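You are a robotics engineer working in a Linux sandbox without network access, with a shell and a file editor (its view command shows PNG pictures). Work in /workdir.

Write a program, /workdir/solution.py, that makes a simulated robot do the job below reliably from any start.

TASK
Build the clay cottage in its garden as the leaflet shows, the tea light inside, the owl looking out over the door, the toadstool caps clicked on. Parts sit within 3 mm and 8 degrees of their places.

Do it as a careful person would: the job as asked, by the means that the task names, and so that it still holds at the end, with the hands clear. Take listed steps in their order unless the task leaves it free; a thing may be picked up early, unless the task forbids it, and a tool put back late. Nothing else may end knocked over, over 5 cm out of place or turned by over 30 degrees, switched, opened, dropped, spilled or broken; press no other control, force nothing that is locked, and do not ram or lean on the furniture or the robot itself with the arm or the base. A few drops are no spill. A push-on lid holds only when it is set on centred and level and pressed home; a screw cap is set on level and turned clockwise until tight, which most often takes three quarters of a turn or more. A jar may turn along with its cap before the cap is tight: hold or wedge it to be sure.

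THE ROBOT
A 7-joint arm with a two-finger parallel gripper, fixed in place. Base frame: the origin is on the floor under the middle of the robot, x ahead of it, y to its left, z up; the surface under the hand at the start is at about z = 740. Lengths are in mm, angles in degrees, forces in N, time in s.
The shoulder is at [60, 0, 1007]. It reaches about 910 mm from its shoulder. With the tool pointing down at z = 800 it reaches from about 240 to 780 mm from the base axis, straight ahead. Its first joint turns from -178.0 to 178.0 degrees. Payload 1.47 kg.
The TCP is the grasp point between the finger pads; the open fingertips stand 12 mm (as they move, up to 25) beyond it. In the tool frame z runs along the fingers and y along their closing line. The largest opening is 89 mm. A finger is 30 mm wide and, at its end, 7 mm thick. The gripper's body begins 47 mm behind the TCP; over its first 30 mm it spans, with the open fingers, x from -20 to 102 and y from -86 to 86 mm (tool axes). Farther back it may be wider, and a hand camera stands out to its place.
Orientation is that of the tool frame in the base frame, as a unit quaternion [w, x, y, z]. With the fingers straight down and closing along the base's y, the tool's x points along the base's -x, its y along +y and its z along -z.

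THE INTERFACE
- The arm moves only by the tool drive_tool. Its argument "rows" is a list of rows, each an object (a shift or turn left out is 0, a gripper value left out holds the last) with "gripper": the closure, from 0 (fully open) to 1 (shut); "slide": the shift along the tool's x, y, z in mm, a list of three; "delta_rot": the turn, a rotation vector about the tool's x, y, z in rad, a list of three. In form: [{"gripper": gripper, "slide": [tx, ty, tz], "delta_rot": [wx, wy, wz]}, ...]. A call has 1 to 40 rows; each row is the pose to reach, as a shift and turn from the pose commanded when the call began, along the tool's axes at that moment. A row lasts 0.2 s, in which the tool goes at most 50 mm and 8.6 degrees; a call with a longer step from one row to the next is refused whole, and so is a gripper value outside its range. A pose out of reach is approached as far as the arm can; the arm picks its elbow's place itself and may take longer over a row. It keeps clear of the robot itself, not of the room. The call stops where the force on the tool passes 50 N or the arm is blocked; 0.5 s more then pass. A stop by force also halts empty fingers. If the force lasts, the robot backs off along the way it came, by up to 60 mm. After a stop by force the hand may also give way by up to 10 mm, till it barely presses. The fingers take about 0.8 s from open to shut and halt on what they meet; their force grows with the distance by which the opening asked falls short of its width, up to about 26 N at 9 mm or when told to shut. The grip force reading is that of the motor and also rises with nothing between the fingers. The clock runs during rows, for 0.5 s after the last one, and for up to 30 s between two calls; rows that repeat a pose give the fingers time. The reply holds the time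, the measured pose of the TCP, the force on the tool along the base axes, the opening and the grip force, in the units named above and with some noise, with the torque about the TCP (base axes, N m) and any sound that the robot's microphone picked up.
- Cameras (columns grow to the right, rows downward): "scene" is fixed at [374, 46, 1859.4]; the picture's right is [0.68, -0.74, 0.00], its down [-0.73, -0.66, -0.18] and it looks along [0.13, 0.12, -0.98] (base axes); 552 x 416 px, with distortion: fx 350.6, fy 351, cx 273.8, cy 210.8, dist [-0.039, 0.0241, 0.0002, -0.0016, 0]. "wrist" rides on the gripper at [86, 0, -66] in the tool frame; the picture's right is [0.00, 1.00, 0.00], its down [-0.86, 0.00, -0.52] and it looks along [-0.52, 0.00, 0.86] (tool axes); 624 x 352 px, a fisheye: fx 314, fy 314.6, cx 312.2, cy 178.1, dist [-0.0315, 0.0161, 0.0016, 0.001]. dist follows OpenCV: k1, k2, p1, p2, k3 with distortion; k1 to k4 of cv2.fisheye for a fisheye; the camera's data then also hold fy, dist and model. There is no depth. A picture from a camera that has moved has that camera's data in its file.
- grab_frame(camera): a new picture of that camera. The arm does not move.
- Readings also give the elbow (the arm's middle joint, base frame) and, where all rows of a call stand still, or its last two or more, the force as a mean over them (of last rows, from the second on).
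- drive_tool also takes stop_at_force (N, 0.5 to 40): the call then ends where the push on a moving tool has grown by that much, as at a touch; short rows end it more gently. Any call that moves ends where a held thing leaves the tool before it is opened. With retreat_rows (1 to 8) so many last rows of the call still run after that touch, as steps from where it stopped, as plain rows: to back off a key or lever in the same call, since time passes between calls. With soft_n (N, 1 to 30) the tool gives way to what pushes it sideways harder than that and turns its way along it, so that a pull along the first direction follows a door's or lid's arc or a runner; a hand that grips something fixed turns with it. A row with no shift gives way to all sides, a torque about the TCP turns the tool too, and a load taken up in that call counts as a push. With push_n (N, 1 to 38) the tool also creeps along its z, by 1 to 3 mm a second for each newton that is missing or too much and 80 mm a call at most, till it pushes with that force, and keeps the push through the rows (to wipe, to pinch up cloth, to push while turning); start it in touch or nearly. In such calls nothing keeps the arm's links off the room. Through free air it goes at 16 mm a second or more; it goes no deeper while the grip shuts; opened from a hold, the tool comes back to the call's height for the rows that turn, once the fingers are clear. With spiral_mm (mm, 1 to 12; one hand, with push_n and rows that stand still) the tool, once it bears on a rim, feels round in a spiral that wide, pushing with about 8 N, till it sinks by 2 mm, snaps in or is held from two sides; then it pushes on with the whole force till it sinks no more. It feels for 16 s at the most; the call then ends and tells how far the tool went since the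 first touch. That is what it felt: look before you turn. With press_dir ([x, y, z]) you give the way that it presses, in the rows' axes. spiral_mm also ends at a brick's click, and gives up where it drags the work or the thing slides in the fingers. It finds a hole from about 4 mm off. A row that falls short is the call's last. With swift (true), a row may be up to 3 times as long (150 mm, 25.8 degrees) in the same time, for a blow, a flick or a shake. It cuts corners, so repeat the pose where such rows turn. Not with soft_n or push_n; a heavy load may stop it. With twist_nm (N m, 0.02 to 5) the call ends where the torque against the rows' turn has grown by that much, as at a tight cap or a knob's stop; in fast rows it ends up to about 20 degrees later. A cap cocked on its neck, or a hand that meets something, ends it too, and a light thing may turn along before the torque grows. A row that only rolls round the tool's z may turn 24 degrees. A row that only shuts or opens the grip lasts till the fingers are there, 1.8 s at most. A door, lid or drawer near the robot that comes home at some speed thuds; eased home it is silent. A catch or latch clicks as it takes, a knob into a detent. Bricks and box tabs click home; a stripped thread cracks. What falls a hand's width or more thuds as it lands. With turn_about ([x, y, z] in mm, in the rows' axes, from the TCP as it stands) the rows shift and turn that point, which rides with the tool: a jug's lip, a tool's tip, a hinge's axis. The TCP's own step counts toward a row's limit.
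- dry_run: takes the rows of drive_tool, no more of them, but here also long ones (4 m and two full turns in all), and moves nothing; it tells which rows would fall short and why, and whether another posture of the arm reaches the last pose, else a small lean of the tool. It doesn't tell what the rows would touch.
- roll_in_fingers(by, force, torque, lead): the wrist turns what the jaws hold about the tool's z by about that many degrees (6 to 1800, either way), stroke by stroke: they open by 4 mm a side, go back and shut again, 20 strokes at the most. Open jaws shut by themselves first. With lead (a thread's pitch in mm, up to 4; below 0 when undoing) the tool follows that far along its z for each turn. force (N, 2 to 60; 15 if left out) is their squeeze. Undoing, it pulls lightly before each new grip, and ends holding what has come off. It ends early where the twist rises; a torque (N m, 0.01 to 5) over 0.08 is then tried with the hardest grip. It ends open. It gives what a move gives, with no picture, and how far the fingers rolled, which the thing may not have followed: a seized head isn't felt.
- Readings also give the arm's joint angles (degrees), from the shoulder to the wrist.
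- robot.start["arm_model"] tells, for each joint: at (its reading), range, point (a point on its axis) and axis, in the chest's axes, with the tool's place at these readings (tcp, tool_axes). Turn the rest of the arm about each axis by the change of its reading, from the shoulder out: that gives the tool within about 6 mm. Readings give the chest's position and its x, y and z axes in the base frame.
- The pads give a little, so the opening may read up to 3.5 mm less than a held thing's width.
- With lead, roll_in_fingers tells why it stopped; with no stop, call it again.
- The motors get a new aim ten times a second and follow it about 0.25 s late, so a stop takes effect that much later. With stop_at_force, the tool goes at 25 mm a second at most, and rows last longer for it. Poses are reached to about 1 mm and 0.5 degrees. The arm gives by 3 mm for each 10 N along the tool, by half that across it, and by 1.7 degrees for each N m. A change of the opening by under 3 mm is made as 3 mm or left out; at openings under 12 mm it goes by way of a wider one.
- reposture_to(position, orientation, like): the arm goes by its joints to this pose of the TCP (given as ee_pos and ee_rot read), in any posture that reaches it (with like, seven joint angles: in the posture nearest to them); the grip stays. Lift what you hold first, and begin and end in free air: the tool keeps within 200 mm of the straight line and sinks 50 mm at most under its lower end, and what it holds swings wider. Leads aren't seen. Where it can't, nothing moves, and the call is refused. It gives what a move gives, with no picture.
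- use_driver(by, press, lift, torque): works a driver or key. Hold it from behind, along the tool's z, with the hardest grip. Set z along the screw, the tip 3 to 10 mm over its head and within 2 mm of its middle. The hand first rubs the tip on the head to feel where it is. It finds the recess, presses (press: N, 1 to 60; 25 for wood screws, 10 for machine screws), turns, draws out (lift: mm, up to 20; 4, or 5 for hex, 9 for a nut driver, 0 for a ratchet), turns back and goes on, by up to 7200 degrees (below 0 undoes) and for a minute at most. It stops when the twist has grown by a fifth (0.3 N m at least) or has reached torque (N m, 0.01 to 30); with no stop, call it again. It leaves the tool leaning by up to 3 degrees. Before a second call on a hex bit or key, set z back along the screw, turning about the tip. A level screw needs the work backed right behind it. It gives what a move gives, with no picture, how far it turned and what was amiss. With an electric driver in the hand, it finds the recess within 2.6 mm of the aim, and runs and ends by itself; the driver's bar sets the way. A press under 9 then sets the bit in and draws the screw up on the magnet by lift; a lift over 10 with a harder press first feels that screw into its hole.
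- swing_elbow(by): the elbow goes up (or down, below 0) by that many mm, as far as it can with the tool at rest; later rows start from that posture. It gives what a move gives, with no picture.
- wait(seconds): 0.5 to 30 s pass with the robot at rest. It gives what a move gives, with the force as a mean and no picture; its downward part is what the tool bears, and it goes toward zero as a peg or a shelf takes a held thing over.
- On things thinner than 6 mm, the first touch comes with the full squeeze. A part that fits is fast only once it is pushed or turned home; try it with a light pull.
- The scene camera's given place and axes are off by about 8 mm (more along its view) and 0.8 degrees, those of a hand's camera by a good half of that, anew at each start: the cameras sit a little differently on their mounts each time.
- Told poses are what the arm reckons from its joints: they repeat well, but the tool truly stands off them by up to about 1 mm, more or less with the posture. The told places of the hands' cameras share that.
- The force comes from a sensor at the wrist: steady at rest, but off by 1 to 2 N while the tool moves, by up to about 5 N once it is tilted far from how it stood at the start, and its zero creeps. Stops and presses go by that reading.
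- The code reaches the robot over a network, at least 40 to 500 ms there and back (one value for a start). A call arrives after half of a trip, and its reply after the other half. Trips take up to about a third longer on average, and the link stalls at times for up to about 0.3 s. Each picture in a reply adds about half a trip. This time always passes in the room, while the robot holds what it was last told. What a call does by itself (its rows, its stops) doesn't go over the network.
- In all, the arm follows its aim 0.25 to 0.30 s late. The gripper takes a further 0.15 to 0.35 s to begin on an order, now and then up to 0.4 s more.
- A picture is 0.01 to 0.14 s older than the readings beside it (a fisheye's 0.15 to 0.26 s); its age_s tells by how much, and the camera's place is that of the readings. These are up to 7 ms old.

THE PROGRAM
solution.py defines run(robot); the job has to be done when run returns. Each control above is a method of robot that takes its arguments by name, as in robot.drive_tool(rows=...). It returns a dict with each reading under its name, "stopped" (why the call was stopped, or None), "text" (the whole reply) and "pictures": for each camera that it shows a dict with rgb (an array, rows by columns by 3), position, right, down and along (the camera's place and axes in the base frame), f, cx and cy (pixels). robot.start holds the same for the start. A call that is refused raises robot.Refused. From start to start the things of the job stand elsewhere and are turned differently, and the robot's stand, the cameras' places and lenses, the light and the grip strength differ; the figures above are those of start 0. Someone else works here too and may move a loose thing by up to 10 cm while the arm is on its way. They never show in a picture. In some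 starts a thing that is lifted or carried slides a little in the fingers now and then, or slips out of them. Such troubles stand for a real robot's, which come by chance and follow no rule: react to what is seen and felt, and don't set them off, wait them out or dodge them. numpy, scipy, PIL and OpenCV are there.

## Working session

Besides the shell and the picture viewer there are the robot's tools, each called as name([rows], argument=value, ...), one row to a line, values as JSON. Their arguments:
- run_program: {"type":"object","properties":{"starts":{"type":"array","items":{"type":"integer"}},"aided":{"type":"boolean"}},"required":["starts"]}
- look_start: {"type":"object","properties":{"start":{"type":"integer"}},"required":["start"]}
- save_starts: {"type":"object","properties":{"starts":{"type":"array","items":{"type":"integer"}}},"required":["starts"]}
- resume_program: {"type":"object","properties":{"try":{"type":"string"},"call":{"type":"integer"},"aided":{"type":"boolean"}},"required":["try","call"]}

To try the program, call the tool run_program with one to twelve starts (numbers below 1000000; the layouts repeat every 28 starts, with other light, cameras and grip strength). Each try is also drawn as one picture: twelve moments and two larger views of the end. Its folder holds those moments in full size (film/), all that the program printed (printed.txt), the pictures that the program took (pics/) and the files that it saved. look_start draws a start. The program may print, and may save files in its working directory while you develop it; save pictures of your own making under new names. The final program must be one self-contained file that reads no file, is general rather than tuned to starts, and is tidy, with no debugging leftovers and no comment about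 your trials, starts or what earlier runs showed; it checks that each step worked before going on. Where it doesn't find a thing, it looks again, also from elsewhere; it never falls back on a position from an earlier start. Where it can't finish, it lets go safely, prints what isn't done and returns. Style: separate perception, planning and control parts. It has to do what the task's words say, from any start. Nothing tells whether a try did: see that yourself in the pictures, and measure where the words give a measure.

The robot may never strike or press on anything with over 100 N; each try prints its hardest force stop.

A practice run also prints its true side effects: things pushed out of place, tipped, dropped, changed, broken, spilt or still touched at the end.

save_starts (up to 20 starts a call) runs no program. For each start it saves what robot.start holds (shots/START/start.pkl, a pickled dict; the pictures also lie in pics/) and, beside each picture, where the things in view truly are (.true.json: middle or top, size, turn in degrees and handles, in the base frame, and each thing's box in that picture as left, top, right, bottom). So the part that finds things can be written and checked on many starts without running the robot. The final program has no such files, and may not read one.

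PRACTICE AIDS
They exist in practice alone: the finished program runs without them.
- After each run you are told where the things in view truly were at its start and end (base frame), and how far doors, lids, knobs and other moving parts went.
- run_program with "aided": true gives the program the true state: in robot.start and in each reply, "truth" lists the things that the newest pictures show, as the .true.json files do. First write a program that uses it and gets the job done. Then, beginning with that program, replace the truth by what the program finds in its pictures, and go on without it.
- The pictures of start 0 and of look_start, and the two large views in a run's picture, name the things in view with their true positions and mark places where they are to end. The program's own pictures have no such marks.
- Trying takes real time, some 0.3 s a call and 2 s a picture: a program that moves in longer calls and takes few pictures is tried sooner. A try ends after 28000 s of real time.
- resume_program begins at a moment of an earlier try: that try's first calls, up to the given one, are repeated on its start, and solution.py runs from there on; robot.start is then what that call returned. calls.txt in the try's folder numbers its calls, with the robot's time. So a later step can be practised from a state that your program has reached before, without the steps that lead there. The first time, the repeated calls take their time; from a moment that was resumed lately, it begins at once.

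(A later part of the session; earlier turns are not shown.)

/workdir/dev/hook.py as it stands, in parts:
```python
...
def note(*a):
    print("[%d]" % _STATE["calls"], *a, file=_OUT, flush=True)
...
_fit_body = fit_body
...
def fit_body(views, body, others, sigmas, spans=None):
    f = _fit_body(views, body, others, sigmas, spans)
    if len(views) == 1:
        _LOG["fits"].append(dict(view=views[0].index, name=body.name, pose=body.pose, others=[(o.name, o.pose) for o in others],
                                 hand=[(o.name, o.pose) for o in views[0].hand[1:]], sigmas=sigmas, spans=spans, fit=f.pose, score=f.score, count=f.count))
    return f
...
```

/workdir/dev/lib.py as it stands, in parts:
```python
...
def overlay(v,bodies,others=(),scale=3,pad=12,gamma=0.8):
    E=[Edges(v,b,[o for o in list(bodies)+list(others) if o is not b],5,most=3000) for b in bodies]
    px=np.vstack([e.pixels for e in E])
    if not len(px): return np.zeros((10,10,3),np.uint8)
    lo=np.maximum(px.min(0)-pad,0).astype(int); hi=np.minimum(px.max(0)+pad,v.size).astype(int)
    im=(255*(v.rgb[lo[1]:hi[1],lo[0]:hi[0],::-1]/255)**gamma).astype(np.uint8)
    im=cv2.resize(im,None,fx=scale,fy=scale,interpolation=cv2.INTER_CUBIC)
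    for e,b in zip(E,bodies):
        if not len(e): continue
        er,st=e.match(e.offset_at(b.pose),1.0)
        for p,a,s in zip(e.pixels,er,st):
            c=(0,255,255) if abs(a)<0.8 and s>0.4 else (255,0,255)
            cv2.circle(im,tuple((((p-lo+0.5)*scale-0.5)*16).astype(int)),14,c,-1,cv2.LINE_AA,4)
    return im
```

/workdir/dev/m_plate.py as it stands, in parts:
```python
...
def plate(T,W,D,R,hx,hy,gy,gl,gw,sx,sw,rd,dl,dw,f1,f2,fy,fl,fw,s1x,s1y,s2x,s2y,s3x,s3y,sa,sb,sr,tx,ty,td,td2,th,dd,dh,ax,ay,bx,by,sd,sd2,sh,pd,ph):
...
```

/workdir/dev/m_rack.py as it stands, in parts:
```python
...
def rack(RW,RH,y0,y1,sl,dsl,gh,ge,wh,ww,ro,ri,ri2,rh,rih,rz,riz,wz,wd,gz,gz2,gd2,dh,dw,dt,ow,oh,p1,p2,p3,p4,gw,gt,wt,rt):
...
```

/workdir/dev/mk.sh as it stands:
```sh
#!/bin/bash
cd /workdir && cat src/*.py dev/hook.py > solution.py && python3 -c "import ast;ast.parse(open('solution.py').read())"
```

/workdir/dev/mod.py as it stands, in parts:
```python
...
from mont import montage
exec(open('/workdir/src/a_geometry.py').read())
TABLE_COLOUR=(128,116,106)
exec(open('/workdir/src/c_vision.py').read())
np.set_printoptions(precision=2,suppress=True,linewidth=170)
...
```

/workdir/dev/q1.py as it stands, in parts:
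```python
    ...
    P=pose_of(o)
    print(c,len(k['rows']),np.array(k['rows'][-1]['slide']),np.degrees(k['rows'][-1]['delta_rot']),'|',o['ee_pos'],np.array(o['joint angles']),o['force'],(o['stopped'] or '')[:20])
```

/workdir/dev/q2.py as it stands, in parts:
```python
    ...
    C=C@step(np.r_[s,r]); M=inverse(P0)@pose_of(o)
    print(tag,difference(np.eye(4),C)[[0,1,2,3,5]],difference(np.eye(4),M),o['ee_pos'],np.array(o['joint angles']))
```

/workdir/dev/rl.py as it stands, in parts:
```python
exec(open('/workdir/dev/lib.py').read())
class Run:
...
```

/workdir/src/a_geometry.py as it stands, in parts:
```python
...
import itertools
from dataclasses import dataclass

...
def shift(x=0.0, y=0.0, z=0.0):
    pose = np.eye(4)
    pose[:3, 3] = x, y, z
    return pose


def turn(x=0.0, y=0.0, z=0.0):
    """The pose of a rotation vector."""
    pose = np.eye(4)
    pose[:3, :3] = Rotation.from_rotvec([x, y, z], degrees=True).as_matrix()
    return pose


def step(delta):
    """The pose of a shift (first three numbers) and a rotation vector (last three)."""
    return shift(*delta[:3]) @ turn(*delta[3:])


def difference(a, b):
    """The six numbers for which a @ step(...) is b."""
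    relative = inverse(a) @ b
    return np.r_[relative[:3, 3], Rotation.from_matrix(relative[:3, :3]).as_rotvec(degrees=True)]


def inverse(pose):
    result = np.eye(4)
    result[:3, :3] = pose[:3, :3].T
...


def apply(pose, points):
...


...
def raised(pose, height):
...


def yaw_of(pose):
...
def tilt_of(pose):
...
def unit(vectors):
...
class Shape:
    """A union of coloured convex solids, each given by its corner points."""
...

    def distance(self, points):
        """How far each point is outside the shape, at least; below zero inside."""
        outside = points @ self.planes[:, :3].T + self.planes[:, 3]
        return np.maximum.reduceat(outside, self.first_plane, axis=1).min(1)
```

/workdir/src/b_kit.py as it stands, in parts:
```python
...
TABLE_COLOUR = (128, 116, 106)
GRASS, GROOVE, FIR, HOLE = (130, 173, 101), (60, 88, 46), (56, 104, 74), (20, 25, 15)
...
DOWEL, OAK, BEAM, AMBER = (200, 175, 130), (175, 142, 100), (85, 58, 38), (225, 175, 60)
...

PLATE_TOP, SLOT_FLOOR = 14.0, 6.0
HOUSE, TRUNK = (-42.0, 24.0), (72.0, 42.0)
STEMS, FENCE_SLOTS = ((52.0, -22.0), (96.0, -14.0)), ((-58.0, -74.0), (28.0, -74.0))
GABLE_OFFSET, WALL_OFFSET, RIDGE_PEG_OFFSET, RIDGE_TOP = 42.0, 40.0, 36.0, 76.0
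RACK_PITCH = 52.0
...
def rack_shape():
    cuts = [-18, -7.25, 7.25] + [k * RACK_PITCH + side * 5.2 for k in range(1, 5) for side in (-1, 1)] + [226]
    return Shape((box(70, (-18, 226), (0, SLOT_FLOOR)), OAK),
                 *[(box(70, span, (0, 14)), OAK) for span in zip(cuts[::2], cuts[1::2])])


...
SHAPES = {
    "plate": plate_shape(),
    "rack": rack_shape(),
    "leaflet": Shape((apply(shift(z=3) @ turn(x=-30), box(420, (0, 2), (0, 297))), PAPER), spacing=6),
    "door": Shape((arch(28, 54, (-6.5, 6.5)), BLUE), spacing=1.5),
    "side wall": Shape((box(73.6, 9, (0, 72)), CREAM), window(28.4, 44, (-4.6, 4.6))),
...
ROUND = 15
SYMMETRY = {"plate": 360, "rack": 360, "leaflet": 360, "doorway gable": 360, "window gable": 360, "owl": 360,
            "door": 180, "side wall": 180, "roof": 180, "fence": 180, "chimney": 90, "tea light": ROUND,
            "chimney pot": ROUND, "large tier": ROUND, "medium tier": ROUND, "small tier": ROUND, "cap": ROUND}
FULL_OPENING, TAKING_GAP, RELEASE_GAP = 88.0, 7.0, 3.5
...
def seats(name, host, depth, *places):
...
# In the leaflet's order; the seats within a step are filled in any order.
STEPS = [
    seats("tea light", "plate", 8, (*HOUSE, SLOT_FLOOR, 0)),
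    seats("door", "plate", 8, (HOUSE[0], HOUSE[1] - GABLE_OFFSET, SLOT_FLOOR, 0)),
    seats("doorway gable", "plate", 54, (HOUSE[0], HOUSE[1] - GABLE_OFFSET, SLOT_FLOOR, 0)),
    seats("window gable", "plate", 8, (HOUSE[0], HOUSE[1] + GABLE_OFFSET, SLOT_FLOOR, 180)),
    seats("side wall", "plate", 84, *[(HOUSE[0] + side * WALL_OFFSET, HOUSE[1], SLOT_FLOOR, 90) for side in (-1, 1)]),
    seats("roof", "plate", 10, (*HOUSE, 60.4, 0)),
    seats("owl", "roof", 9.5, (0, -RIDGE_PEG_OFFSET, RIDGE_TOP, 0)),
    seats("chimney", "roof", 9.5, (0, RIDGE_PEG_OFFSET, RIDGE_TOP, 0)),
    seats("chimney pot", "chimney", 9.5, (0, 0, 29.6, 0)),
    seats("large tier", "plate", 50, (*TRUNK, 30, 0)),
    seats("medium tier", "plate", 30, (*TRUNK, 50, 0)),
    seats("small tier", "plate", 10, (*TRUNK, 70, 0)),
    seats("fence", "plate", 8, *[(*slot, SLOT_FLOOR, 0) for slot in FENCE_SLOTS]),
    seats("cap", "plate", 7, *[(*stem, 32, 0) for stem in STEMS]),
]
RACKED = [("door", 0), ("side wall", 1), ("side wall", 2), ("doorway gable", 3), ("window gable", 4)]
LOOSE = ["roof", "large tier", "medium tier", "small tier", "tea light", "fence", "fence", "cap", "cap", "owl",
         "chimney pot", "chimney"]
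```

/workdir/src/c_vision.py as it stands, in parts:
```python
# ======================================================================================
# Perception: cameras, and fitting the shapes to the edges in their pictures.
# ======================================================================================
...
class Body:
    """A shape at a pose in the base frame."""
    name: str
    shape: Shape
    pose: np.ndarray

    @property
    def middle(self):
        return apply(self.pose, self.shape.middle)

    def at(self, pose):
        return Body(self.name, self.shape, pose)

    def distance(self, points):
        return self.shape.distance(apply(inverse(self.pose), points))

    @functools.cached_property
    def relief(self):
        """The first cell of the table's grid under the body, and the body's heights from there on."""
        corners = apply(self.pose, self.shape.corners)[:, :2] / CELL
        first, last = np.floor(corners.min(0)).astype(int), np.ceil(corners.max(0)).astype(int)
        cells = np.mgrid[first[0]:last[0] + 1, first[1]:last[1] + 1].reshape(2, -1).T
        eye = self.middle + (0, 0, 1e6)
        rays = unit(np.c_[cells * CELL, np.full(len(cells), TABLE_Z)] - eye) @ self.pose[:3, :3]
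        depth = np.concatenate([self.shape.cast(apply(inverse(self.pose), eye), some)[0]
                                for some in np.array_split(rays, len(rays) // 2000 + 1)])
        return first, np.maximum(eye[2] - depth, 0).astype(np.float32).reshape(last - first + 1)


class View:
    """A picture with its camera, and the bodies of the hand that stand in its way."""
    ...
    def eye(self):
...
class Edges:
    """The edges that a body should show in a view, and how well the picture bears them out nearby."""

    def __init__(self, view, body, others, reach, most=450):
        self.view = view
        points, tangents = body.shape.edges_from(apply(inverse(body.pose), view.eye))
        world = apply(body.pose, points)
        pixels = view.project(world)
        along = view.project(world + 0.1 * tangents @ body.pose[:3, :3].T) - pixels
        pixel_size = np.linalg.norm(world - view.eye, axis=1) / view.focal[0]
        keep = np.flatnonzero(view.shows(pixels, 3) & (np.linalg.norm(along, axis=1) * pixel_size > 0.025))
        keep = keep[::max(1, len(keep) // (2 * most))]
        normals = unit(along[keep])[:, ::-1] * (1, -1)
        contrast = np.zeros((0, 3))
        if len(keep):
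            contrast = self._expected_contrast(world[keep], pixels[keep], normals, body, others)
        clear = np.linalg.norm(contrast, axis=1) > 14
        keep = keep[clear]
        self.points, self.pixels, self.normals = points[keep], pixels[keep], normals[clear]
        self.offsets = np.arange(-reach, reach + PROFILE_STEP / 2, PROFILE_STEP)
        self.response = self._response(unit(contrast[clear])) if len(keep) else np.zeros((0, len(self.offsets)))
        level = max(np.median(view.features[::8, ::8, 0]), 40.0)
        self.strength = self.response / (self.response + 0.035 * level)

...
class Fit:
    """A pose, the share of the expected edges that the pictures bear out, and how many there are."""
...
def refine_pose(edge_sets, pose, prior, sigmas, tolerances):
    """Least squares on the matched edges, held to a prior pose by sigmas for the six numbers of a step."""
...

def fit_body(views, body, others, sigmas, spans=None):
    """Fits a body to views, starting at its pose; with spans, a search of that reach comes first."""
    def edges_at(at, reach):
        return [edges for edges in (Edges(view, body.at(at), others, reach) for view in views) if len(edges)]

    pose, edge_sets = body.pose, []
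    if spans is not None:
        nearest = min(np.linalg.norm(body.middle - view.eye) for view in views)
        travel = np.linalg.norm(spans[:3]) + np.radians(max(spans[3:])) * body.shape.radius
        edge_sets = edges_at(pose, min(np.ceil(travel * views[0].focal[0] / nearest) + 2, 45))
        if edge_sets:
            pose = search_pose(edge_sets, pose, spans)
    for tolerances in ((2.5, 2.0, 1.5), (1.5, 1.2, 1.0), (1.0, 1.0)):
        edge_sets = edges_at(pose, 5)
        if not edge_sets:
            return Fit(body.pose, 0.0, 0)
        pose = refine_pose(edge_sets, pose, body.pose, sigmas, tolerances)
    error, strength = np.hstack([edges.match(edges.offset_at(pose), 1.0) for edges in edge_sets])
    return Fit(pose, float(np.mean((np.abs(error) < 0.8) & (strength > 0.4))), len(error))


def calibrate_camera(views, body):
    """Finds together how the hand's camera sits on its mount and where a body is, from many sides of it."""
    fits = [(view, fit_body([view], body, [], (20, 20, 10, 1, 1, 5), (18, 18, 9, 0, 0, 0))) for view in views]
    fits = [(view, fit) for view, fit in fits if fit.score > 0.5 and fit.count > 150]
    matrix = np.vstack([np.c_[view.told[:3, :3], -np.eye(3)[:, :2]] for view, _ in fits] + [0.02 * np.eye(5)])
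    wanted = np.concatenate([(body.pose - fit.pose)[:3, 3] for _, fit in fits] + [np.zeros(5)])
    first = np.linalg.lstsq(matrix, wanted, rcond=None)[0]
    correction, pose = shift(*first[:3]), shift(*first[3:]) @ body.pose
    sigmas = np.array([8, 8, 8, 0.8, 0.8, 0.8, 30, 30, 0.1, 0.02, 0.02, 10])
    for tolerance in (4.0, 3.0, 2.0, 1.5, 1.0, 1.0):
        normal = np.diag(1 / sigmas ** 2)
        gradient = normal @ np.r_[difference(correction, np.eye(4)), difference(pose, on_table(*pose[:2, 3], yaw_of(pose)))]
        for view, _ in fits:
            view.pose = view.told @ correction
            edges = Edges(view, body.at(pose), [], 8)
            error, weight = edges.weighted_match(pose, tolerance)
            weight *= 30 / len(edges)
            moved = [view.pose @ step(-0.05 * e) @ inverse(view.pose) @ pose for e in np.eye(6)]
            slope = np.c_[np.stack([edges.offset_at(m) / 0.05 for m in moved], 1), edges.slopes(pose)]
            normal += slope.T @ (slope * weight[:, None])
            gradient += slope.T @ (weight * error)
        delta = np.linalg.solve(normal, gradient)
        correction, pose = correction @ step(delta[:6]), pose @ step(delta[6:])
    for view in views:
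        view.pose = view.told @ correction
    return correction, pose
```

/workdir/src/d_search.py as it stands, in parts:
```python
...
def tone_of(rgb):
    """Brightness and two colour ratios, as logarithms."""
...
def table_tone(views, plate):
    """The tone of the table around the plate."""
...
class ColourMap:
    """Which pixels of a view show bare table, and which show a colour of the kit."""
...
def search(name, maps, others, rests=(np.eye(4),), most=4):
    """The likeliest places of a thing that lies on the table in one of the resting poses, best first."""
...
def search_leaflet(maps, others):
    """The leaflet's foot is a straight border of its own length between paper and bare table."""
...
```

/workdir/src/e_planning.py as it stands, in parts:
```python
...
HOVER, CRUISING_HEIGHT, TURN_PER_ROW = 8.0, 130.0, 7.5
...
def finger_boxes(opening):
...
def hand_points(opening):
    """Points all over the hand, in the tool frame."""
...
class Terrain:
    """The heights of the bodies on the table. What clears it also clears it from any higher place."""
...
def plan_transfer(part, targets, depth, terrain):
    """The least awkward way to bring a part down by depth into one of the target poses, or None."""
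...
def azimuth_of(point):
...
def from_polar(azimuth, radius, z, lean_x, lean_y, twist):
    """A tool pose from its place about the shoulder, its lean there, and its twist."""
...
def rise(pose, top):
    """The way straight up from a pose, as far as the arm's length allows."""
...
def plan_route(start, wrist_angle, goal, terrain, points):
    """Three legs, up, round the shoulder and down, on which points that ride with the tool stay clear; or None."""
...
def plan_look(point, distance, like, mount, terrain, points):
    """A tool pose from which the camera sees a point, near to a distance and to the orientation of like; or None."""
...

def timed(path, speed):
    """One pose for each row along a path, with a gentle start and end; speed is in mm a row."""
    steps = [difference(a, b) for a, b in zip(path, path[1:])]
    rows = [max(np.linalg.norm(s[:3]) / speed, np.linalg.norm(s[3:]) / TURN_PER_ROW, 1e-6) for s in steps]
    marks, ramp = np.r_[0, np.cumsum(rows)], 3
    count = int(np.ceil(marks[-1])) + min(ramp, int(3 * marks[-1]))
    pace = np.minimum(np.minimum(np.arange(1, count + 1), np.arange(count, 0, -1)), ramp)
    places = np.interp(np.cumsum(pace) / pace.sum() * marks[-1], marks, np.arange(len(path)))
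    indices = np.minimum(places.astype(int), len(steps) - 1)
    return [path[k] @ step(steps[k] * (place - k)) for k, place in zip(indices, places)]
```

```bash
cd /workdir && python3 - <<'E'
import re
def sub(path,a,b,cnt=1):
    s=open(path).read(); assert a in s,(path,a); open(path,'w').write(s.replace(a,b) if cnt==0 else s.replace(a,b,cnt))
sub('src/a_geometry.py','from dataclasses import dataclass','from dataclasses import dataclass, field')
k='src/b_kit.py'
sub(k,'PLATE_TOP, SLOT_FLOOR = 14.0, 6.0','PLATE_TOP, GROOVE_FLOOR, RACK_FLOOR = 14.0, 4.0, 6.0')
sub(k,'(0, SLOT_FLOOR)), OAK)','(0, RACK_FLOOR)), OAK)')
s=open(k).read()
a=s.index('STEPS = ['); b=s.index('RACKED')
s=s[:a]+'''STEPS = [
    seats("tea light", "plate", 10, (*HOUSE, GROOVE_FLOOR, 0)),
    seats("door", "plate", 10, (HOUSE[0], HOUSE[1] - GABLE_OFFSET, GROOVE_FLOOR, 0)),
    seats("doorway gable", "plate", 54, (HOUSE[0], HOUSE[1] - GABLE_OFFSET, GROOVE_FLOOR, 0)),
    seats("window gable", "plate", 10, (HOUSE[0], HOUSE[1] + GABLE_OFFSET, GROOVE_FLOOR, 180)),
    seats("side wall", "plate", 84, *[(HOUSE[0] + side * WALL_OFFSET, HOUSE[1], GROOVE_FLOOR, 90) for side in (-1, 1)]),
    seats("roof", "plate", 10, (*HOUSE, 58.4, 0)),
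    seats("owl", "roof", 9.5, (0, -RIDGE_PEG_OFFSET, RIDGE_TOP, 0)),
    seats("chimney", "roof", 9.5, (0, RIDGE_PEG_OFFSET, RIDGE_TOP, 0)),
    seats("chimney pot", "chimney", 9.5, (0, 0, 29.6, 0)),
    seats("large tier", "plate", 50, (*TRUNK, 30, 0)),
    seats("medium tier", "plate", 30, (*TRUNK, 50, 0)),
    seats("small tier", "plate", 10, (*TRUNK, 70, 0)),
    seats("fence", "plate", 10, *[(*slot, GROOVE_FLOOR, 0) for slot in FENCE_SLOTS]),
    seats("cap", "plate", 7, *[(*stem, 32, 0) for stem in STEMS]),
]
'''+s[b:]
open(k,'w').write(s)
v='src/c_vision.py'
sub(v,'''    """A shape at a pose in the base frame."""
    name: str
    shape: Shape
    pose: np.ndarray
''','''    """A shape at a pose in the base frame, with the bodies that stand on it."""
    name: str
    shape: Shape
    pose: np.ndarray
    riders: list = field(default_factory=list)
''')
sub(v,'''    def distance(self, points):
        return self.shape.distance(''','''    def move_to(self, pose):
        for rider in self.riders:
            rider.move_to(pose @ inverse(self.pose) @ rider.pose)
        self.pose = pose
        self.__dict__.pop("relief", None)

    def with_riders(self):
        return [self] + [body for rider in self.riders for body in rider.with_riders()]

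    def distance(self, points):
        return self.shape.distance(''')
sub(v,'''def fit_body(views, body, others, sigmas, spans=None):
    """Fits a body to views, starting at its pose; with spans, a search of that reach comes first."""
    def edges_at(at, reach):
        return [edges for edges in (Edges(view, body.at(at), others, reach) for view in views) if len(edges)]

    pose, edge_sets = body.pose, []
''','''def fit_body(views, body, others, sigmas, spans=None, frame=None):
    """Fits a body to views, starting at its pose; with spans, a search of that reach comes first.

    Sigmas and spans count along the axes of frame, or else along those of the body.
    """
    frame = body.pose if frame is None else frame
    local = inverse(frame) @ body.pose

    def edges_at(at, reach):
        return [edges for edges in (Edges(view, body.at(at @ local), others, reach, at) for view in views) if len(edges)]

    pose, edge_sets = frame, []
''')
sub(v,'pose = refine_pose(edge_sets, pose, body.pose, sigmas, tolerances)','pose = refine_pose(edge_sets, pose, frame, sigmas, tolerances)')
sub(v,'return Fit(pose, float(','return Fit(pose @ local, float(')
sub(v,'def __init__(self, view, body, others, reach, most=450):','def __init__(self, view, body, others, reach, frame, most=450):')
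sub(v,'''        self.points, self.pixels, self.normals = points[keep], pixels[keep], normals[clear]''','''        self.points, self.pixels, self.normals = apply(inverse(frame), world[keep]), pixels[keep], normals[clear]''')
sub(v,'edges = Edges(view, body.at(pose), [], 8)','edges = Edges(view, body.at(pose), [], 8, pose)')
sub('dev/lib.py','if o is not b],5,most=3000)','if o is not b],5,b.pose,most=3000)')
h='dev/hook.py'
sub(h,'''def fit_body(views, body, others, sigmas, spans=None):
    f = _fit_body(views, body, others, sigmas, spans)''','''def fit_body(views, body, others, sigmas, spans=None, frame=None):
    f = _fit_body(views, body, others, sigmas, spans, frame)''')
sub(h,'sigmas=sigmas, spans=spans,','sigmas=sigmas, spans=spans, frame=frame,')
sub('src/e_planning.py','''def timed(path, speed):''','''class Hunt:
    """Where a seat may truly lie beside the place where it was seen. Each miss rules some offsets out."""

    PITCH, PLAY, SPREAD = 0.2, 0.55, 0.9

    def __init__(self, shape):
        self.swing = np.radians(shape.high[0])
        self.offsets = np.mgrid[-14:15, -14:15, -3:4].transpose(1, 2, 3, 0) * (self.PITCH, self.PITCH, 0.25)
        self.belief = (1 + ((self.offsets / (self.SPREAD, self.SPREAD, 0.6)) ** 2).sum(-1)) ** -3

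    def likeliest(self):
        chance = ndimage.gaussian_filter(self.belief, (1.6, 1.6, 0.2 / self.swing / 0.25), mode="constant")
        x, y, yaw = self.offsets[np.unravel_index(chance.argmax(), chance.shape)]
        return shift(x, y) @ turn(z=yaw)

    def missed_at(self, offset):
        x, y, yaw = np.abs(self.offsets - (*offset[:2, 3], yaw_of(offset))).transpose(3, 0, 1, 2)
        self.belief[(x < self.PLAY) & (y + yaw * self.swing < self.PLAY)] *= 0.1


def timed(path, speed):''')
E
cat > src/f_control.py <<'E'

# ======================================================================================
# Control: the arm, the camera, and the work itself.
# ======================================================================================


class Trouble(Exception):
    """Something did not go as planned."""


class Arm:
    """Moves the tool to poses in the base frame and keeps the latest readings.

    Rows count from the commanded pose, which is never told: it is reckoned here as aim.
    """

    LAG = np.array([0.8, 0.8, 0.8, 0.33, 0.33, 0.33])

    def __init__(self, robot):
        self.robot = robot
        self._read(robot.start)
        self.aim = self.pose

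    def _read(self, reply):
        self.pose = shift(*reply["ee_pos"])
        self.pose[:3, :3] = Rotation.from_quat(np.roll(reply["ee_rot"], -1)).as_matrix()
        self.opening, self.force = reply["opening"], np.array(reply["force"], float)
        self.wrist_angle, self.stopped, self.text = reply["joint angles"][6], reply["stopped"], reply["text"]

    def _reckon(self, poses):
        aim = poses[-1]
        if self.stopped:
            aim = min(poses, key=lambda pose: np.linalg.norm(difference(pose, self.pose)))
            way = unit(poses[-1][:3, 3] - poses[len(poses) // 2 - 1][:3, 3])
            aim = shift(*way * (way @ (self.pose - aim)[:3, 3])) @ aim
        lag = difference(aim, self.pose)
        self.aim = aim @ step(lag - np.clip(lag * (0.9, 0.9, 0.9, 1, 1, 1), -self.LAG, self.LAG))

    def drive(self, poses, opening=None, **options):
        """Runs one row for each pose; tells whether nothing stopped them."""
        for first in range(0, len(poses), 40):
            rows = []
            for pose in poses[first:first + 40]:
                delta = difference(self.aim, pose)
                rows.append({"slide": delta[:3].tolist(), "delta_rot": np.radians(delta[3:]).tolist()})
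                if opening is not None:
                    rows[-1]["gripper"] = float(np.clip(1 - opening / 89, 0, 1))
            self._read(self.robot.drive_tool(rows=rows, **options))
            self._reckon([self.aim] + poses[first:first + 40])
            if self.stopped:
                return False
        return True

    def follow(self, path, speed=40.0, opening=None, **options):
        poses = timed([self.aim] + list(path), speed)
        return self.drive(poses + poses[-1:] * 2, opening, **options)

    def lift(self, height, speed):
        return self.follow(rise(self.aim, self.aim[2, 3] + height)[1:], speed)

    def sink(self, goal, point, speed, force):
        """Feels its way straight down until a point that rides with the tool is where it would be at goal."""
        x, y, z = apply(goal, point) - self.pose[:3, :3] @ point - self.aim[:3, 3]
        heights = np.r_[0, np.linspace(0, z, int(abs(z) / speed) + 2), z]
        return self.drive([shift(x, y, height) @ self.aim for height in heights], stop_at_force=force)

    def set_opening(self, opening):
        self.drive([self.aim] * 2, opening)


class Camera:
    """The camera on the hand, with what has been learnt about its mount and its colours."""

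    def __init__(self, robot, arm):
        self.robot, self.arm = robot, arm
        self.mount = inverse(arm.pose) @ View(robot.start["pictures"]["wrist"]).told
        self.correction, self.table = np.eye(4), tone_of(TABLE_COLOUR)

    def view(self):
        view = View(self.robot.grab_frame(camera="wrist")["pictures"]["wrist"], self.correction)
        self.arm.pose = view.told @ inverse(self.mount)
        fingers = Shape(*[(part, HOLE) for part in finger_boxes(self.arm.opening)], spacing=50)
        view.hand = [Body("fingers", fingers, self.arm.pose)]
        return view

    def maps(self, views):
        return [ColourMap(view, self.table) for view in views]


class Builder:
    """Finds the kit and puts it together."""

    def __init__(self, robot):
        self.arm = Arm(robot)
        self.camera = Camera(robot, self.arm)
        self.plate = self.rack = None
        self.standing = []
        self.held = None

    @property
    def bodies(self):
        return [body for thing in self.standing for body in thing.with_riders()]

    def others(self, *apart):
        return [body for body in self.bodies if body not in apart]

    def host(self, seat):
        return next(body for body in self.plate.with_riders() if body.name == seat.host)

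    def remove(self, part):
        for group in [self.standing] + [body.riders for body in self.bodies]:
            if part in group:
                group.remove(part)

    # ---- moving about

    def travel(self, goal, opening=None):
        points = hand_points(round(max(self.arm.opening, opening or 0)))
        if self.held:
            points = np.vstack([points, apply(self.held.pose, self.held.shape.points)])
        legs = plan_route(self.arm.aim, self.arm.wrist_angle, goal, Terrain(self.bodies), points)
        if legs is None:
            raise Trouble("there is no clear way")
        for leg, new_opening in zip(legs, (None, opening, opening)):
            if np.abs(difference(leg[0], leg[-1])).max() > 0.5 or len(leg) > 2:
                if not self.arm.follow(leg[1:], opening=new_opening):
                    raise Trouble(f"the arm was stopped: {self.arm.stopped}")

    def look_at(self, point, distance, like=None, opening=None):
        like = self.arm.aim if like is None else like
        points = hand_points(round(max(self.arm.opening, opening or 0)))
        pose = plan_look(point, distance, like, self.camera.mount, Terrain(self.bodies), points)
        if pose is None:
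            raise Trouble("there is no place to look from")
        self.travel(pose, opening)
        return self.camera.view()

    # ---- finding things

    def survey(self):
        views = []
        for azimuth in (90, 60, 30, 0, -30, -60):
            self.travel(from_polar(azimuth, 520, 1130, 0, -31, 0), FULL_OPENING)
            views.append(self.camera.view())
        self.plate = search("plate", self.camera.maps(views), [], most=2)[0].body
        self.camera.table = table_tone(views, self.plate)
        self.standing = [self.plate, search_leaflet(self.camera.maps(views), [self.plate])[0].body]
        self.calibrate(views)
        maps = self.camera.maps(views)
        self.standing = [self.plate, search_leaflet(maps, [self.plate])[0].body]
        self.rack = search("rack", maps, self.bodies)[0].body
        self.rack.riders = [Body(name, SHAPES[name], self.rack.pose @ shift(0, slot * RACK_PITCH, RACK_FLOOR))
                            for name, slot in RACKED]
        self.standing.append(self.rack)
        for name in dict.fromkeys(LOOSE):
            found = search(name, maps, self.bodies)
            note(name, [round(float(s.score), 2) for s in found])
            self.standing += [sighting.body for sighting in found[:LOOSE.count(name)]]

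    def calibrate(self, survey):
        views = []
        for twist, lean in ((-130, 0), (-65, -25), (0, 0), (65, -25), (130, 0)):
            like = from_polar(azimuth_of(self.plate.middle), 0, 0, 0, 0, twist) @ turn(y=-lean)
            views.append(self.look_at(self.plate.pose[:3, 3], 270, like))
        self.camera.correction, pose = calibrate_camera(views + survey, self.plate)
        self.plate.move_to(pose)
        note("calibration", difference(np.eye(4), self.camera.correction), pose[:3, 3], yaw_of(pose))

    def refit(self, body, view, sigmas, spans=None, frame=None):
        fit = fit_body([view], body, self.others(body), sigmas, spans, frame)
        frame = body.pose if frame is None else frame
        note("refit", body.name, difference(frame, fit.pose @ inverse(body.pose) @ frame), round(fit.score, 2), fit.count)
        return fit

    # ---- handling parts

    def take(self, part, transfer):
        grip = transfer.grip
        part.move_to(transfer.source)
        opening = grip.opening(TAKING_GAP)
        view = self.look_at(part.middle, 130 + part.shape.radius, part.pose @ grip.tool, max(opening, 50))
        turning = 0 if SYMMETRY[part.name] == ROUND else 8
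        if part in self.rack.riders:
            self.rack.move_to(self.refit(self.rack, view, (20, 20, 0.05, 0.02, 0.02, 10), (5, 5, 0, 0, 0, 3)).pose)
            fit = self.refit(part, view, (0.5, 0.2, 0.02, 0.02, 0.02, 0.05))
        else:
            fit = self.refit(part, view, (20, 20, 0.05, 0.02, 0.02, 10 if turning else 0), (6, 6, 0, 0, 0, turning))
        if fit.score < 0.3:
            raise Trouble(f"the {part.name} is not where it was")
        part.move_to(fit.pose)
        tool = part.pose @ grip.tool
        self.remove(part)
        self.travel(raised(tool, grip.depth + 5), opening)
        if not self.arm.sink(tool, np.zeros(3), 3.0, 4):
            raise Trouble(f"the fingers met something at the {part.name}")
        before = self.arm.pose
        self.arm.set_opening(0)
        note("gripped", self.arm.opening, grip.width, self.arm.force, difference(tool, before), difference(tool, self.arm.pose))
        offset = difference(self.arm.pose, tool) * (1, 0, 1, 0, 1, 0)
        self.held = part.at(step(offset) @ inverse(grip.tool))
        self.arm.lift(12, 4.0)

    def put(self, seat, transfer):
        host = self.host(seat)
        relative = inverse(host.pose) @ transfer.target
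        self.travel(raised(transfer.target, seat.depth + HOVER) @ inverse(self.held.pose))
        view = self.camera.view()
        part = self.held.at(self.arm.pose @ self.held.pose)
        part.move_to(self.refit(part, view, (1, 0.5, 0.3, 0.1, 0.3, 0.05), frame=self.arm.pose).pose)
        self.held.pose = inverse(self.arm.pose) @ part.pose
        view.hand.append(part)
        self.plate.move_to(self.refit(self.plate, view, (2, 2, 0.2, 0.02, 0.02, 1), (2, 2, 0, 0, 0, 0)).pose)
        if host is not self.plate:
            host.move_to(self.refit(host, view, (1, 1, 0.05, 0.02, 0.02, 0.5), (2, 2, 0, 0, 0, 0)).pose)
        self.lower(host.pose @ relative, seat.depth)
        if seat.name == "cap":
            self.arm.drive([self.arm.aim] * 8, push_n=25)
            note("pressed", self.arm.text, difference(host.pose @ relative, self.arm.pose @ self.held.pose))
        part.move_to(self.arm.pose @ self.held.pose)
        self.arm.set_opening(transfer.grip.opening(RELEASE_GAP))
        self.held = None
        self.arm.lift(transfer.grip.depth + 5, 8.0)
        part.move_to(host.pose @ relative)
        host.riders.append(part)
        view = self.look_at(part.middle, 130 + part.shape.radius, opening=max(self.arm.opening, 50))
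        self.plate.move_to(self.refit(self.plate, view, (2, 2, 0.2, 0.02, 0.02, 1), (2, 2, 0, 0, 0, 0)).pose)
        turning = SYMMETRY[part.name] != ROUND
        self.refit(part, view, (2, 2, 2, 1, 1, 3 * turning), (2, 2, 0, 0, 0, 0))
        part.move_to(self.refit(part, view, (0.3, 0.3, 0.02, 0.02, 0.02, 0.2 * turning)).pose)

    def lower(self, seat, depth):
        hunt, height = Hunt(self.held.shape), depth + 1.0
        foot = self.held.pose[:3, 3]
        for _ in range(25):
            offset = hunt.likeliest()
            goal = seat @ offset @ inverse(self.held.pose)
            self.arm.follow([raised(goal, height + 2)], 3.0)
            self.arm.sink(raised(goal, -3), foot, 1.0, 3)
            reached = inverse(seat) @ self.arm.pose @ self.held.pose
            note("lower", difference(np.eye(4), offset)[[0, 1, 5]], difference(np.eye(4), reached), self.arm.force, (self.arm.stopped or "")[:17])
            if reached[2, 3] < 3.0:
                return
            if reached[2, 3] < height - 6:
                hunt = Hunt(self.held.shape)
            height = reached[2, 3]
            hunt.missed_at(reached)
        raise Trouble("the part does not go in")

    def build(self):
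        self.survey()
        for seats_left in map(list, STEPS):
            while seats_left:
                part = next(body for body in self.others(*self.plate.with_riders()) if body.name == seats_left[0].name)
                targets = [self.host(seat).pose @ seat.pose for seat in seats_left]
                transfer = plan_transfer(part, targets, seats_left[0].depth, Terrain(self.others(part)))
                seat = seats_left.pop(np.argmin([np.linalg.norm((t - transfer.target)[:3, 3]) for t in targets]))
                note("==", part.name, round(transfer.cost, 1), transfer.grip.width, round(180 - tilt_of(transfer.grip.tool)))
                self.take(part, transfer)
                self.put(seat, transfer)


def run(robot):
    Builder(robot).build()
E
dev/mk.sh
```

```text
(no output)
```

run_program(starts=[7], aided=true)

```text
start 7: the program ran to its end; ended at 983 s after 391 calls; force stops 0; side effects: ct fence is still touched; picture: runs/009_start7/film.png
truly, at the start (base frame, mm): garden plate middle [478.0, 277.0, 780.0], turned -153.0 degrees; electric tea light middle [397.0, 61.0, 758.0], turned -124.0 degrees; cottage door middle [199.0, 263.0, 773.0], turned -38.0 degrees; doorway gable middle [295.0, 388.0, 802.0], turned -38.0 degrees; cottage side wall middle [230.0, 304.0, 782.0], turned -38.0 degrees; window gable middle [327.0, 430.0, 802.0], turned -38.0 degrees; cottage side wall middle [262.0, 345.0, 782.0], turned -38.0 degrees; cottage roof middle [714.0, 171.0, 783.0], turned -65.0 degrees; chimney middle [782.0, -99.0, 759.0], turned -14.0 degrees; chimney pot middle [333.0, 95.0, 748.0], turned 43.0 degrees; little owl middle [654.0, -139.0, 759.0], turned 100.0 degrees; large fir tier middle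 [94.0, 452.0, 750.0], turned -165.0 degrees; medium fir tier middle [334.0, 674.0, 750.0], turned 83.0 degrees; small fir tier middle [425.0, 547.0, 757.0], turned 76.0 degrees; picket fence middle [514.0, -23.0, 759.0], turned -52.0 degrees; picket fence middle [583.0, 50.0, 759.0], turned 71.0 degrees
truly, at the end (base frame, mm): garden plate middle [478.0, 277.0, 780.0], turned -153.0 degrees; electric tea light middle [486.0, 93.0, 758.0], turned -123.0 degrees; cottage door middle [507.0, 312.0, 771.0], turned -153.0 degrees; doorway gable middle [508.0, 310.0, 800.0], turned -153.0 degrees; cottage roof middle [527.0, 274.0, 841.0], turned 27.0 degrees; chimney middle [542.0, 242.0, 894.0], turned -63.0 degrees; chimney pot middle [541.0, 242.0, 913.0], turned 48.0 degrees; little owl middle [510.0, 306.0, 894.0], turned -152.0 degrees; large fir tier middle [434.0, 207.0, 780.0], turned -62.0 degrees; medium fir tier middle [433.0, 208.0, 800.0], turned -8.0 degrees; picket fence middle [420.0, 330.0, 763.0], turned 27.0 degrees; picket fence middle [498.0, 376.0, 773.0], turned -152.0 degrees; toadstool cap middle [735.0, 39.0, 749.0], turned -40.0 degrees; toadstool cap middle [305.0, 172.0, 749.0], turned -51.0 degrees; cottage leaflet middle [673.0, 521.0, 873.0], turned -51.0 degrees; slab holder middle [262.0, 345.0, 747.0], turned -38.0 degrees
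Traceback (most recent call last):
  File "solution.py", line 1422, in run
    _run(_Spy(robot))
    ~~~~^^^^^^^^^^^^^
  File "solution.py", line 1382, in run
    Builder(robot).build()
    ~~~~~~~~~~~~~~~~~~~~^^
  File "solution.py", line 1378, in build
    self.put(seat, transfer)
    ~~~~~~~~^^^^^^^^^^^^^^^^
  File "solution.py", line 1334, in put
    self.lower(host.pose @ relative, seat.depth)
    ~~~~~~~~~~^^^^^^^^^^^^^^^^^^^^^^^^^^^^^^^^^^
  File "solution.py", line 1366, in lower
    raise Trouble("the part does not go in")
<run_path>.Trouble: the part does not go in
```

```bash
cd /workdir && tail -n +12 runs/009_start7/notes.txt | cut -c1-200 | head -150
```

```text
[29] == tea light 0.0 37 0
[32] refit tea light [ 0.04 -0.09  0.    0.   -0.   -0.  ] 0.94 140
[36] gripped 0.0 37 [ 0.  -0.2  0.5] [-0.17  0.19 -0.13 -0.    0.   -0.03] [-0.17  0.19 -0.23 -0.    0.   -0.03]
[41] refit tea light [-0.17 -0.02 -0.01  0.   -0.   -0.  ] 0.03 91
[41] refit plate [-0.    0.04  0.24  0.   -0.   -0.01] 0.96 880
[43] lower [0. 0. 0.] [-0.32 -0.03 -2.33 -0.23  0.05 -0.3 ] [0.1 0.1 0.2] 
[48] refit plate [ 0.12 -0.02 -0.17  0.01 -0.   -0.03] 0.94 1235
[48] refit tea light [ 0.03 -1.05  0.05  0.07  0.03 -0.  ] 0.11 123
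[48] refit tea light [ 0. -0.  0.  0.  0. -0.] 0.0 115
[48] == door 3.2 13 0
[52] refit rack [-0.38  1.1   0.01  0.    0.   -0.22] 0.7 354
[52] refit door [ 0.12  0.04  0.   -0.    0.    0.  ] 0.81 120
[56] gripped 12.9 13 [ 0.1 -0.1  0.4] [ 0.4   0.13  0.44  0.14 -0.04 -0.21] [ 0.32  0.2   0.34  0.14 -0.04 -0.21]
[61] refit door [ 0.11  0.17  0.05 -0.   -0.03  0.  ] 0.98 61
[61] refit plate [-0.14  0.36  0.17  0.   -0.   -0.02] 0.94 503
[63] lower [0. 0. 0.] [-0.69  0.45  0.12 -0.12  0.05 -0.25] [0.2 0.  0.6] stopped in row 19
[68] refit plate [-0.14 -0.15 -0.13 -0.   -0.    0.05] 0.94 1107
[68] refit door [ 0.03  0.31  1.11 -0.08  0.18 -0.01] 1.0 99
[68] refit door [ 0.01  0.33  0.   -0.    0.   -0.01] 0.91 97
[68] == doorway gable 0.2 9 0
[71] refit rack [ 0.87 -0.92  0.01 -0.    0.    0.07] 0.62 528
[71] refit doorway gable [-0.37  0.58 -0.   -0.01 -0.   -0.01] 0.63 188
[75] gripped 9.2 9 [0.  0.  0.5] [ 0.18  0.43  0.2  -0.12 -0.07  0.21] [ 0.16  0.57 -0.1  -0.12 -0.07  0.21]
[80] refit doorway gable [0.63 0.31 0.06 0.02 0.   0.  ] 0.72 120
[80] refit plate [ 0.15 -0.15 -0.05 -0.    0.    0.  ] 0.96 637
[83] lower [0. 0. 0.] [-0.64  0.33  0.69 -0.14  0.11 -0.19] [0.7 0.4 0.3] stopped in row 22
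[88] refit plate [-0.04  0.14 -0.11 -0.    0.   -0.05] 0.97 653
[88] refit doorway gable [ 0.42 -0.04 -0.21  0.04 -0.12 -0.05] 0.88 179
[88] refit doorway gable [ 0.13 -0.1   0.    0.    0.   -0.04] 0.87 179
[88] == window gable 0.2 9 0
[91] refit rack [-0.35  0.14  0.   -0.   -0.    0.03] 0.62 557
[91] refit window gable [-0.    0.14 -0.   -0.   -0.    0.  ] 0.74 176
[95] gripped 8.7 9 [0.1 0.  0.2] [-0.77 -0.02  0.03  0.15  0.18 -0.1 ] [-0.83 -0.1  -0.17  0.15  0.18 -0.1 ]
[100] refit window gable [ 0.73  0.23  0.05  0.   -0.02 -0.  ] 0.57 107
[100] refit plate [-0.07 -0.24  0.01  0.   -0.    0.01] 0.93 392
[102] lower [0. 0. 0.] [0.69 0.37 0.52 0.09 0.04 0.08] [ 0.5 -0.2  0.5] stopped in row 18
[107] refit plate [ 0.23  0.16 -0.09  0.   -0.    0.01] 0.92 512
[107] refit window gable [-0.57  0.72 -0.12  0.24  0.17 -0.03] 0.89 179
[107] refit window gable [-0.19  0.31  0.   -0.   -0.   -0.03] 0.88 177
[107] == side wall 0.8 9 3
[110] refit rack [-0.01  0.48  0.04  0.01 -0.    0.12] 0.86 679
[110] refit side wall [-0.19  0.13 -0.   -0.    0.   -0.01] 0.82 101
[114] gripped 8.7 9 [ 0.  -0.3  0.4] [ 0.03 -0.32 -0.19  0.1   0.01 -0.09] [-0.02 -0.4  -0.4   0.1   0.01 -0.09]
[119] refit side wall [ 0.09  0.38  0.07 -0.03  0.02  0.01] 0.85 94
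[119] refit plate [ 0.08  0.07  0.21  0.   -0.    0.02] 0.89 1105
[123] lower [0. 0. 0.] [-0.12  0.54  0.09  0.04  0.12  0.23] [0.1 0.2 0.5] stopped in row 12
[129] refit plate [-0.18 -0.07  0.14  0.   -0.    0.03] 0.86 932
[129] refit side wall [ 0.57  0.02 -0.45  0.    0.09  0.18] 0.99 76
[129] refit side wall [ 0.07  0.01  0.   -0.    0.    0.07] 1.0 77
[129] == side wall 0.8 9 3
[133] refit rack [ 0.35  0.02  0.04  0.01  0.   -0.01] 0.8 719
[133] refit side wall [-0.14  0.16 -0.   -0.   -0.    0.  ] 0.81 99
[137] gripped 8.7 9 [0.2 0.1 0.2] [-0.24 -0.02  0.29 -0.11 -0.28  0.05] [-0.32  0.04  0.29 -0.11 -0.28  0.05]
[142] refit side wall [ 0.74  0.16  0.08 -0.   -0.    0.  ] 0.52 93
[142] refit plate [ 0.08 -0.16 -0.24  0.    0.    0.06] 0.79 459
[144] lower [0. 0. 0.] [ 0.01 -0.04 82.96  0.06 -0.    0.15] [-0.5 -0.3  0. ] stopped in row 9:
[148] lower [0.  0.6 0. ] [-0.1  -0.15  0.77 -0.    0.09  0.15] [-0.1 -0.1  0.8] stopped in row 11
[153] refit plate [ 0.22  0.17 -0.1   0.    0.   -0.08] 0.75 389
[153] refit side wall [ 0.06  0.16 -0.93 -0.04  0.07  0.03] 0.95 75
[153] refit side wall [ 0.01  0.2  -0.   -0.    0.   -0.  ] 0.95 76
[153] == roof 0.2 15.6 0
[156] refit roof [ 0.07  0.25  0.01  0.   -0.   -0.04] 0.69 702
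[160] gripped 16.1 15.6 [0.2 0.4 0.1] [ 0.26 -0.29  0.13  0.07  0.12  0.05] [ 0.17 -0.33 -0.07  0.07  0.12  0.05]
[165] refit roof [ 1.26  0.27 -0.29  0.03  0.06  0.02] 0.86 616
[165] refit plate [-0.09  0.11  0.12  0.   -0.    0.  ] 0.83 783
[167] lower [0. 0. 0.] [-0.36 -0.27  0.85 -0.12  0.03  0.02] [0.1 0.  0.3] stopped in row 18
[172] refit plate [ 0.09 -0.39 -0.1  -0.   -0.    0.07] 0.87 920
[172] refit roof [ 0.19  1.    0.56  0.07 -0.09 -0.07] 0.75 699
[172] refit roof [ 0.11  1.09  0.   -0.   -0.   -0.05] 0.77 699
[172] == owl 1.2 21.4 0
[175] refit owl [ 0.21  0.2   0.   -0.    0.    0.86] 0.69 233
[179] gripped 21.6 21.4 [-0.1 -0.1  0.3] [-0.27 -0.4   0.37 -0.08 -0.09  0.04] [-0.27 -0.4   0.17 -0.08 -0.09  0.04]
[184] refit owl [-0.1   0.27  0.01  0.   -0.05 -0.  ] 0.39 216
[184] refit plate [-0.38  0.27 -0.07  0.    0.   -0.09] 0.96 299
[184] refit roof [ 0.14 -0.16  0.02  0.   -0.   -0.07] 0.73 425
[186] lower [0. 0. 0.] [ 0.24 -0.32  0.86 -0.16 -0.02  0.29] [0.  0.  0.4] stopped in row 18
[191] refit plate [ 0.14 -0.02 -0.07 -0.    0.    0.01] 0.94 805
[191] refit owl [ 0.44 -0.48  1.07 -0.11  0.46  0.84] 0.62 236
[191] refit owl [ 0.46 -0.44  0.    0.    0.    0.02] 0.45 233
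[191] == chimney 1.2 26 8
[194] refit chimney [ 0.48 -0.02  0.   -0.   -0.   -0.34] 0.7 140
[198] gripped 26.0 26 [-0.1  0.   0.2] [ 0.54 -0.8  -0.09  0.02  0.1  -0.04] [ 0.49 -0.67 -0.3   0.02  0.1  -0.04]
[203] refit chimney [ 0.9   0.26  0.13 -0.01  0.01  0.  ] 0.74 120
[203] refit plate [-0.09  0.02  0.05  0.    0.    0.08] 0.83 429
[203] refit roof [ 0.25 -0.34  0.01  0.   -0.    0.1 ] 0.8 481
[205] lower [0. 0. 0.] [ 0.15  0.08  1.04  0.06 -0.13 -0.04] [-0.1 -0.3  0.4] stopped in row 17
[210] refit plate [ 0.12  0.25 -0.04  0.    0.   -0.14] 0.81 372
[210] refit chimney [ 1.22  0.13  0.03 -0.19  0.41 -0.22] 0.89 150
[210] refit chimney [ 0.47  0.18  0.   -0.    0.   -0.01] 0.42 141
[210] == chimney pot 3.0 15.8 0
[213] refit chimney pot [-0.81  0.07  0.   -0.   -0.   -0.  ] 0.93 91
[217] gripped 15.6 15.8 [-0.1 -0.2  0. ] [ 0.18  0.33  0.46 -0.04  0.23 -0.13] [ 0.18  0.33  0.36 -0.04  0.23 -0.13]
[222] refit chimney pot [ 0.23  0.24  0.02 -0.    0.01 -0.  ] 0.55 55
[222] refit plate [ 0.03 -0.4  -0.01  0.   -0.    0.02] 0.94 236
[222] refit chimney [-0.13  0.24 -0.    0.    0.   -0.02] 0.74 112
[224] lower [0. 0. 0.] [-0.1  -0.22  1.44 -0.06  0.17 -0.08] [-0.1  0.   0.1] stopped in row 17
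[229] refit plate [-0.17 -0.18 -0.06  0.    0.   -0.02] 0.93 662
[229] refit chimney pot [ 0.99 -0.38  0.71 -0.25 -0.13  0.  ] 0.84 90
[229] refit chimney pot [ 0.39 -0.16  0.    0.    0.   -0.  ] 0.24 90
[229] == large tier 1.4 54 0
[232] refit large tier [-0.19  0.88  0.01 -0.   -0.    0.  ] 0.78 188
[236] gripped 52.4 54 [-0.2 -0.1  0.2] [ 0.36  0.04 -0.1   0.08  0.08 -0.22] [ 0.35 -0.06 -0.3   0.08  0.08 -0.22]
[241] refit large tier [ 0.76  0.18 -0.12 -0.   -0.04 -0.  ] 0.64 154
[241] refit plate [-0.1  -0.24  0.01  0.   -0.    0.1 ] 0.94 427
[244] lower [0. 0. 0.] [ 0.47  0.18  0.29  0.02 -0.24 -0.09] [-0.4 -0.1  0.5] stopped in row 18
[249] refit plate [ 0.05  0.21  0.01  0.   -0.   -0.02] 0.93 443
[249] refit large tier [-0.13  0.23  1.22 -0.19  0.11 -0.  ] 0.88 177
[249] refit large tier [ 0.35  0.15  0.   -0.   -0.   -0.  ] 0.74 177
[249] == medium tier 2.1 44 8
[253] refit medium tier [ 0.08  0.68  0.01 -0.   -0.   -0.  ] 0.89 152
[257] gripped 43.2 44 [ 0.  -0.4  0.3] [-0.17 -0.26  0.11 -0.01  0.03 -0.07] [-0.13 -0.26 -0.19 -0.01  0.03 -0.07]
[262] refit medium tier [ 0.67  0.24 -0.17 -0.   -0.07 -0.  ] 0.75 140
[262] refit plate [-0.01  0.01  0.1  -0.    0.    0.03] 0.81 298
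[264] lower [0. 0. 0.] [-0.27 -0.6   0.39  0.08  0.04  0.31] [ 0.  -0.6  0.7] stopped in row 39
[269] refit plate [ 0.01  0.22 -0.06  0.    0.   -0.05] 0.91 454
[269] refit medium tier [ 0.33 -0.48  0.75  0.18 -0.27  0.  ] 0.66 109
[269] refit medium tier [ 0.48 -0.27  0.    0.   -0.   -0.  ] 0.69 112
[269] == small tier 1.3 32 0
[273] refit small tier [ 0.35  0.8   0.   -0.    0.   -0.  ] 0.86 128
[277] gripped 30.8 32 [-0.4  0.  -0.1] [ 0.48 -0.53 -0.18 -0.    0.16 -0.14] [ 0.38 -0.63 -0.38 -0.    0.16 -0.14]
[282] refit small tier [ 0.28  0.34 -0.19  0.    0.02  0.  ] 0.78 119
[282] refit plate [-0.3  -0.32  0.05  0.   -0.    0.11] 0.86 331
[284] lower [0. 0. 0.] [ 0.22  0.71  0.15 -0.04  0.3  -0.26] [-0.1  0.   0.3] stopped in row 17
[289] refit plate [-0.13 -0.03 -0.07 -0.    0.    0.14] 0.94 179
[289] refit small tier [ 0.45  0.32 -0.26 -0.16 -0.09  0.  ] 0.59 88
[289] refit small tier [ 0.22  0.25  0.   -0.    0.    0.  ] 0.59 88
[289] == fence 2.3 57.2 8
[292] refit fence [-0.11  0.54  0.    0.    0.   -0.47] 0.64 357
[295] gripped 57.3 57.2 [-0.3  0.2 -0.2] [-0.15  0.4   0.23  0.21 -0.04 -0.09] [-0.05  0.39 -0.09  0.09 -0.07 -0.19]
[300] refit fence [ 1.    0.27 -0.14  0.01  0.14 -0.  ] 0.49 303
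[300] refit plate [-0.63  1.57  0.05  0.   -0.    0.16] 0.74 93
[302] lower [0. 0. 0.] [ 0.19 -0.52  9.56 -0.13  0.12  0.15] [-0.2  0.7  0.4] stopped in row 9:
[304] lower [0.  0.2 0. ] [ 0.15 -0.38 10.16 -0.12  0.11  0.25] [-0.3  0.4  0.2] stopped in row 7:
[306] lower [0.  0.2 0. ] [ 0.24  0.25 10.36 -0.13  0.12  0.15] [-0.1  0.1  0.1] stopped in row 7:
[308] lower [-0.6  0.   0. ] [-1.1  -0.95  9.16 -0.19  0.22  0.16] [-0.4  0.6 -0.5] stopped in row 9:
[310] lower [-0.6  0.   0. ] [-0.67 -0.87  9.06 -0.13  0.12  0.15] [-0.6  0.5 -0.4] stopped in row 8:
[312] lower [-0.6  0.   0. ] [-0.64 -0.06 10.06 -0.19  0.22  0.16] [-0.3  0.2  0.3] stopped in row 7:
[314] lower [-0.2   0.6  -0.25] [-0.41 -0.26  9.56 -0.23  0.1  -0.36] [-1.4  1.4  0.8] stopped in row 8:
[316] lower [-0.2  0.8  0. ] [ 0.09  0.81 10.26 -0.17 -0.04  0.14] [-0.4 -0.2  0.6] stopped in row 7:
[318] lower [0.8 0.  0. ] [ 0.8  -0.34  9.76 -0.18  0.23  0.  ] [0.6 0.7 1.2] stopped in row 9:
[320] lower [-0.6   0.6  -0.25] [-0.57  0.44 10.16 -0.13  0.12  0.15] [ 0.2 -0.3  0.4] stopped in row 7:
[322] lower [0.8 0.4 0. ] [ 0.74  0.56 10.26 -0.13  0.12  0.15] [ 0.1 -0.1  0.3] stopped in row 7:
[324] lower [ 0.2  -1.   -0.25] [ 0.01 -1.09  0.21 -0.17 -0.   -0.37] [-0.1  0.2  0.7] stopped in row 18
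[329] refit plate [ 0.18 -0.79 -0.02  0.    0.    0.06] 0.43 74
[329] refit fence [-1.37 -0.61 -0.19  0.02 -0.13  0.39] 0.18 22
[329] refit fence [ 0.05 -0.   -0.   -0.    0.   -0.  ] 0.12 25
[329] == fence 2.2 57.2 8
[333] refit fence [ 0.05  0.33  0.    0.    0.   -0.19] 0.67 360
[336] gripped 57.3 57.2 [-0.3  0.1  0. ] [ 0.46  0.1  -0.47  0.05 -0.06  0.15] [ 0.52  0.07 -0.78 -0.05  0.08  0.14]
[341] refit fence [ 0.93  0.3  -0.2   0.    0.22 -0.  ] 0.44 314
```

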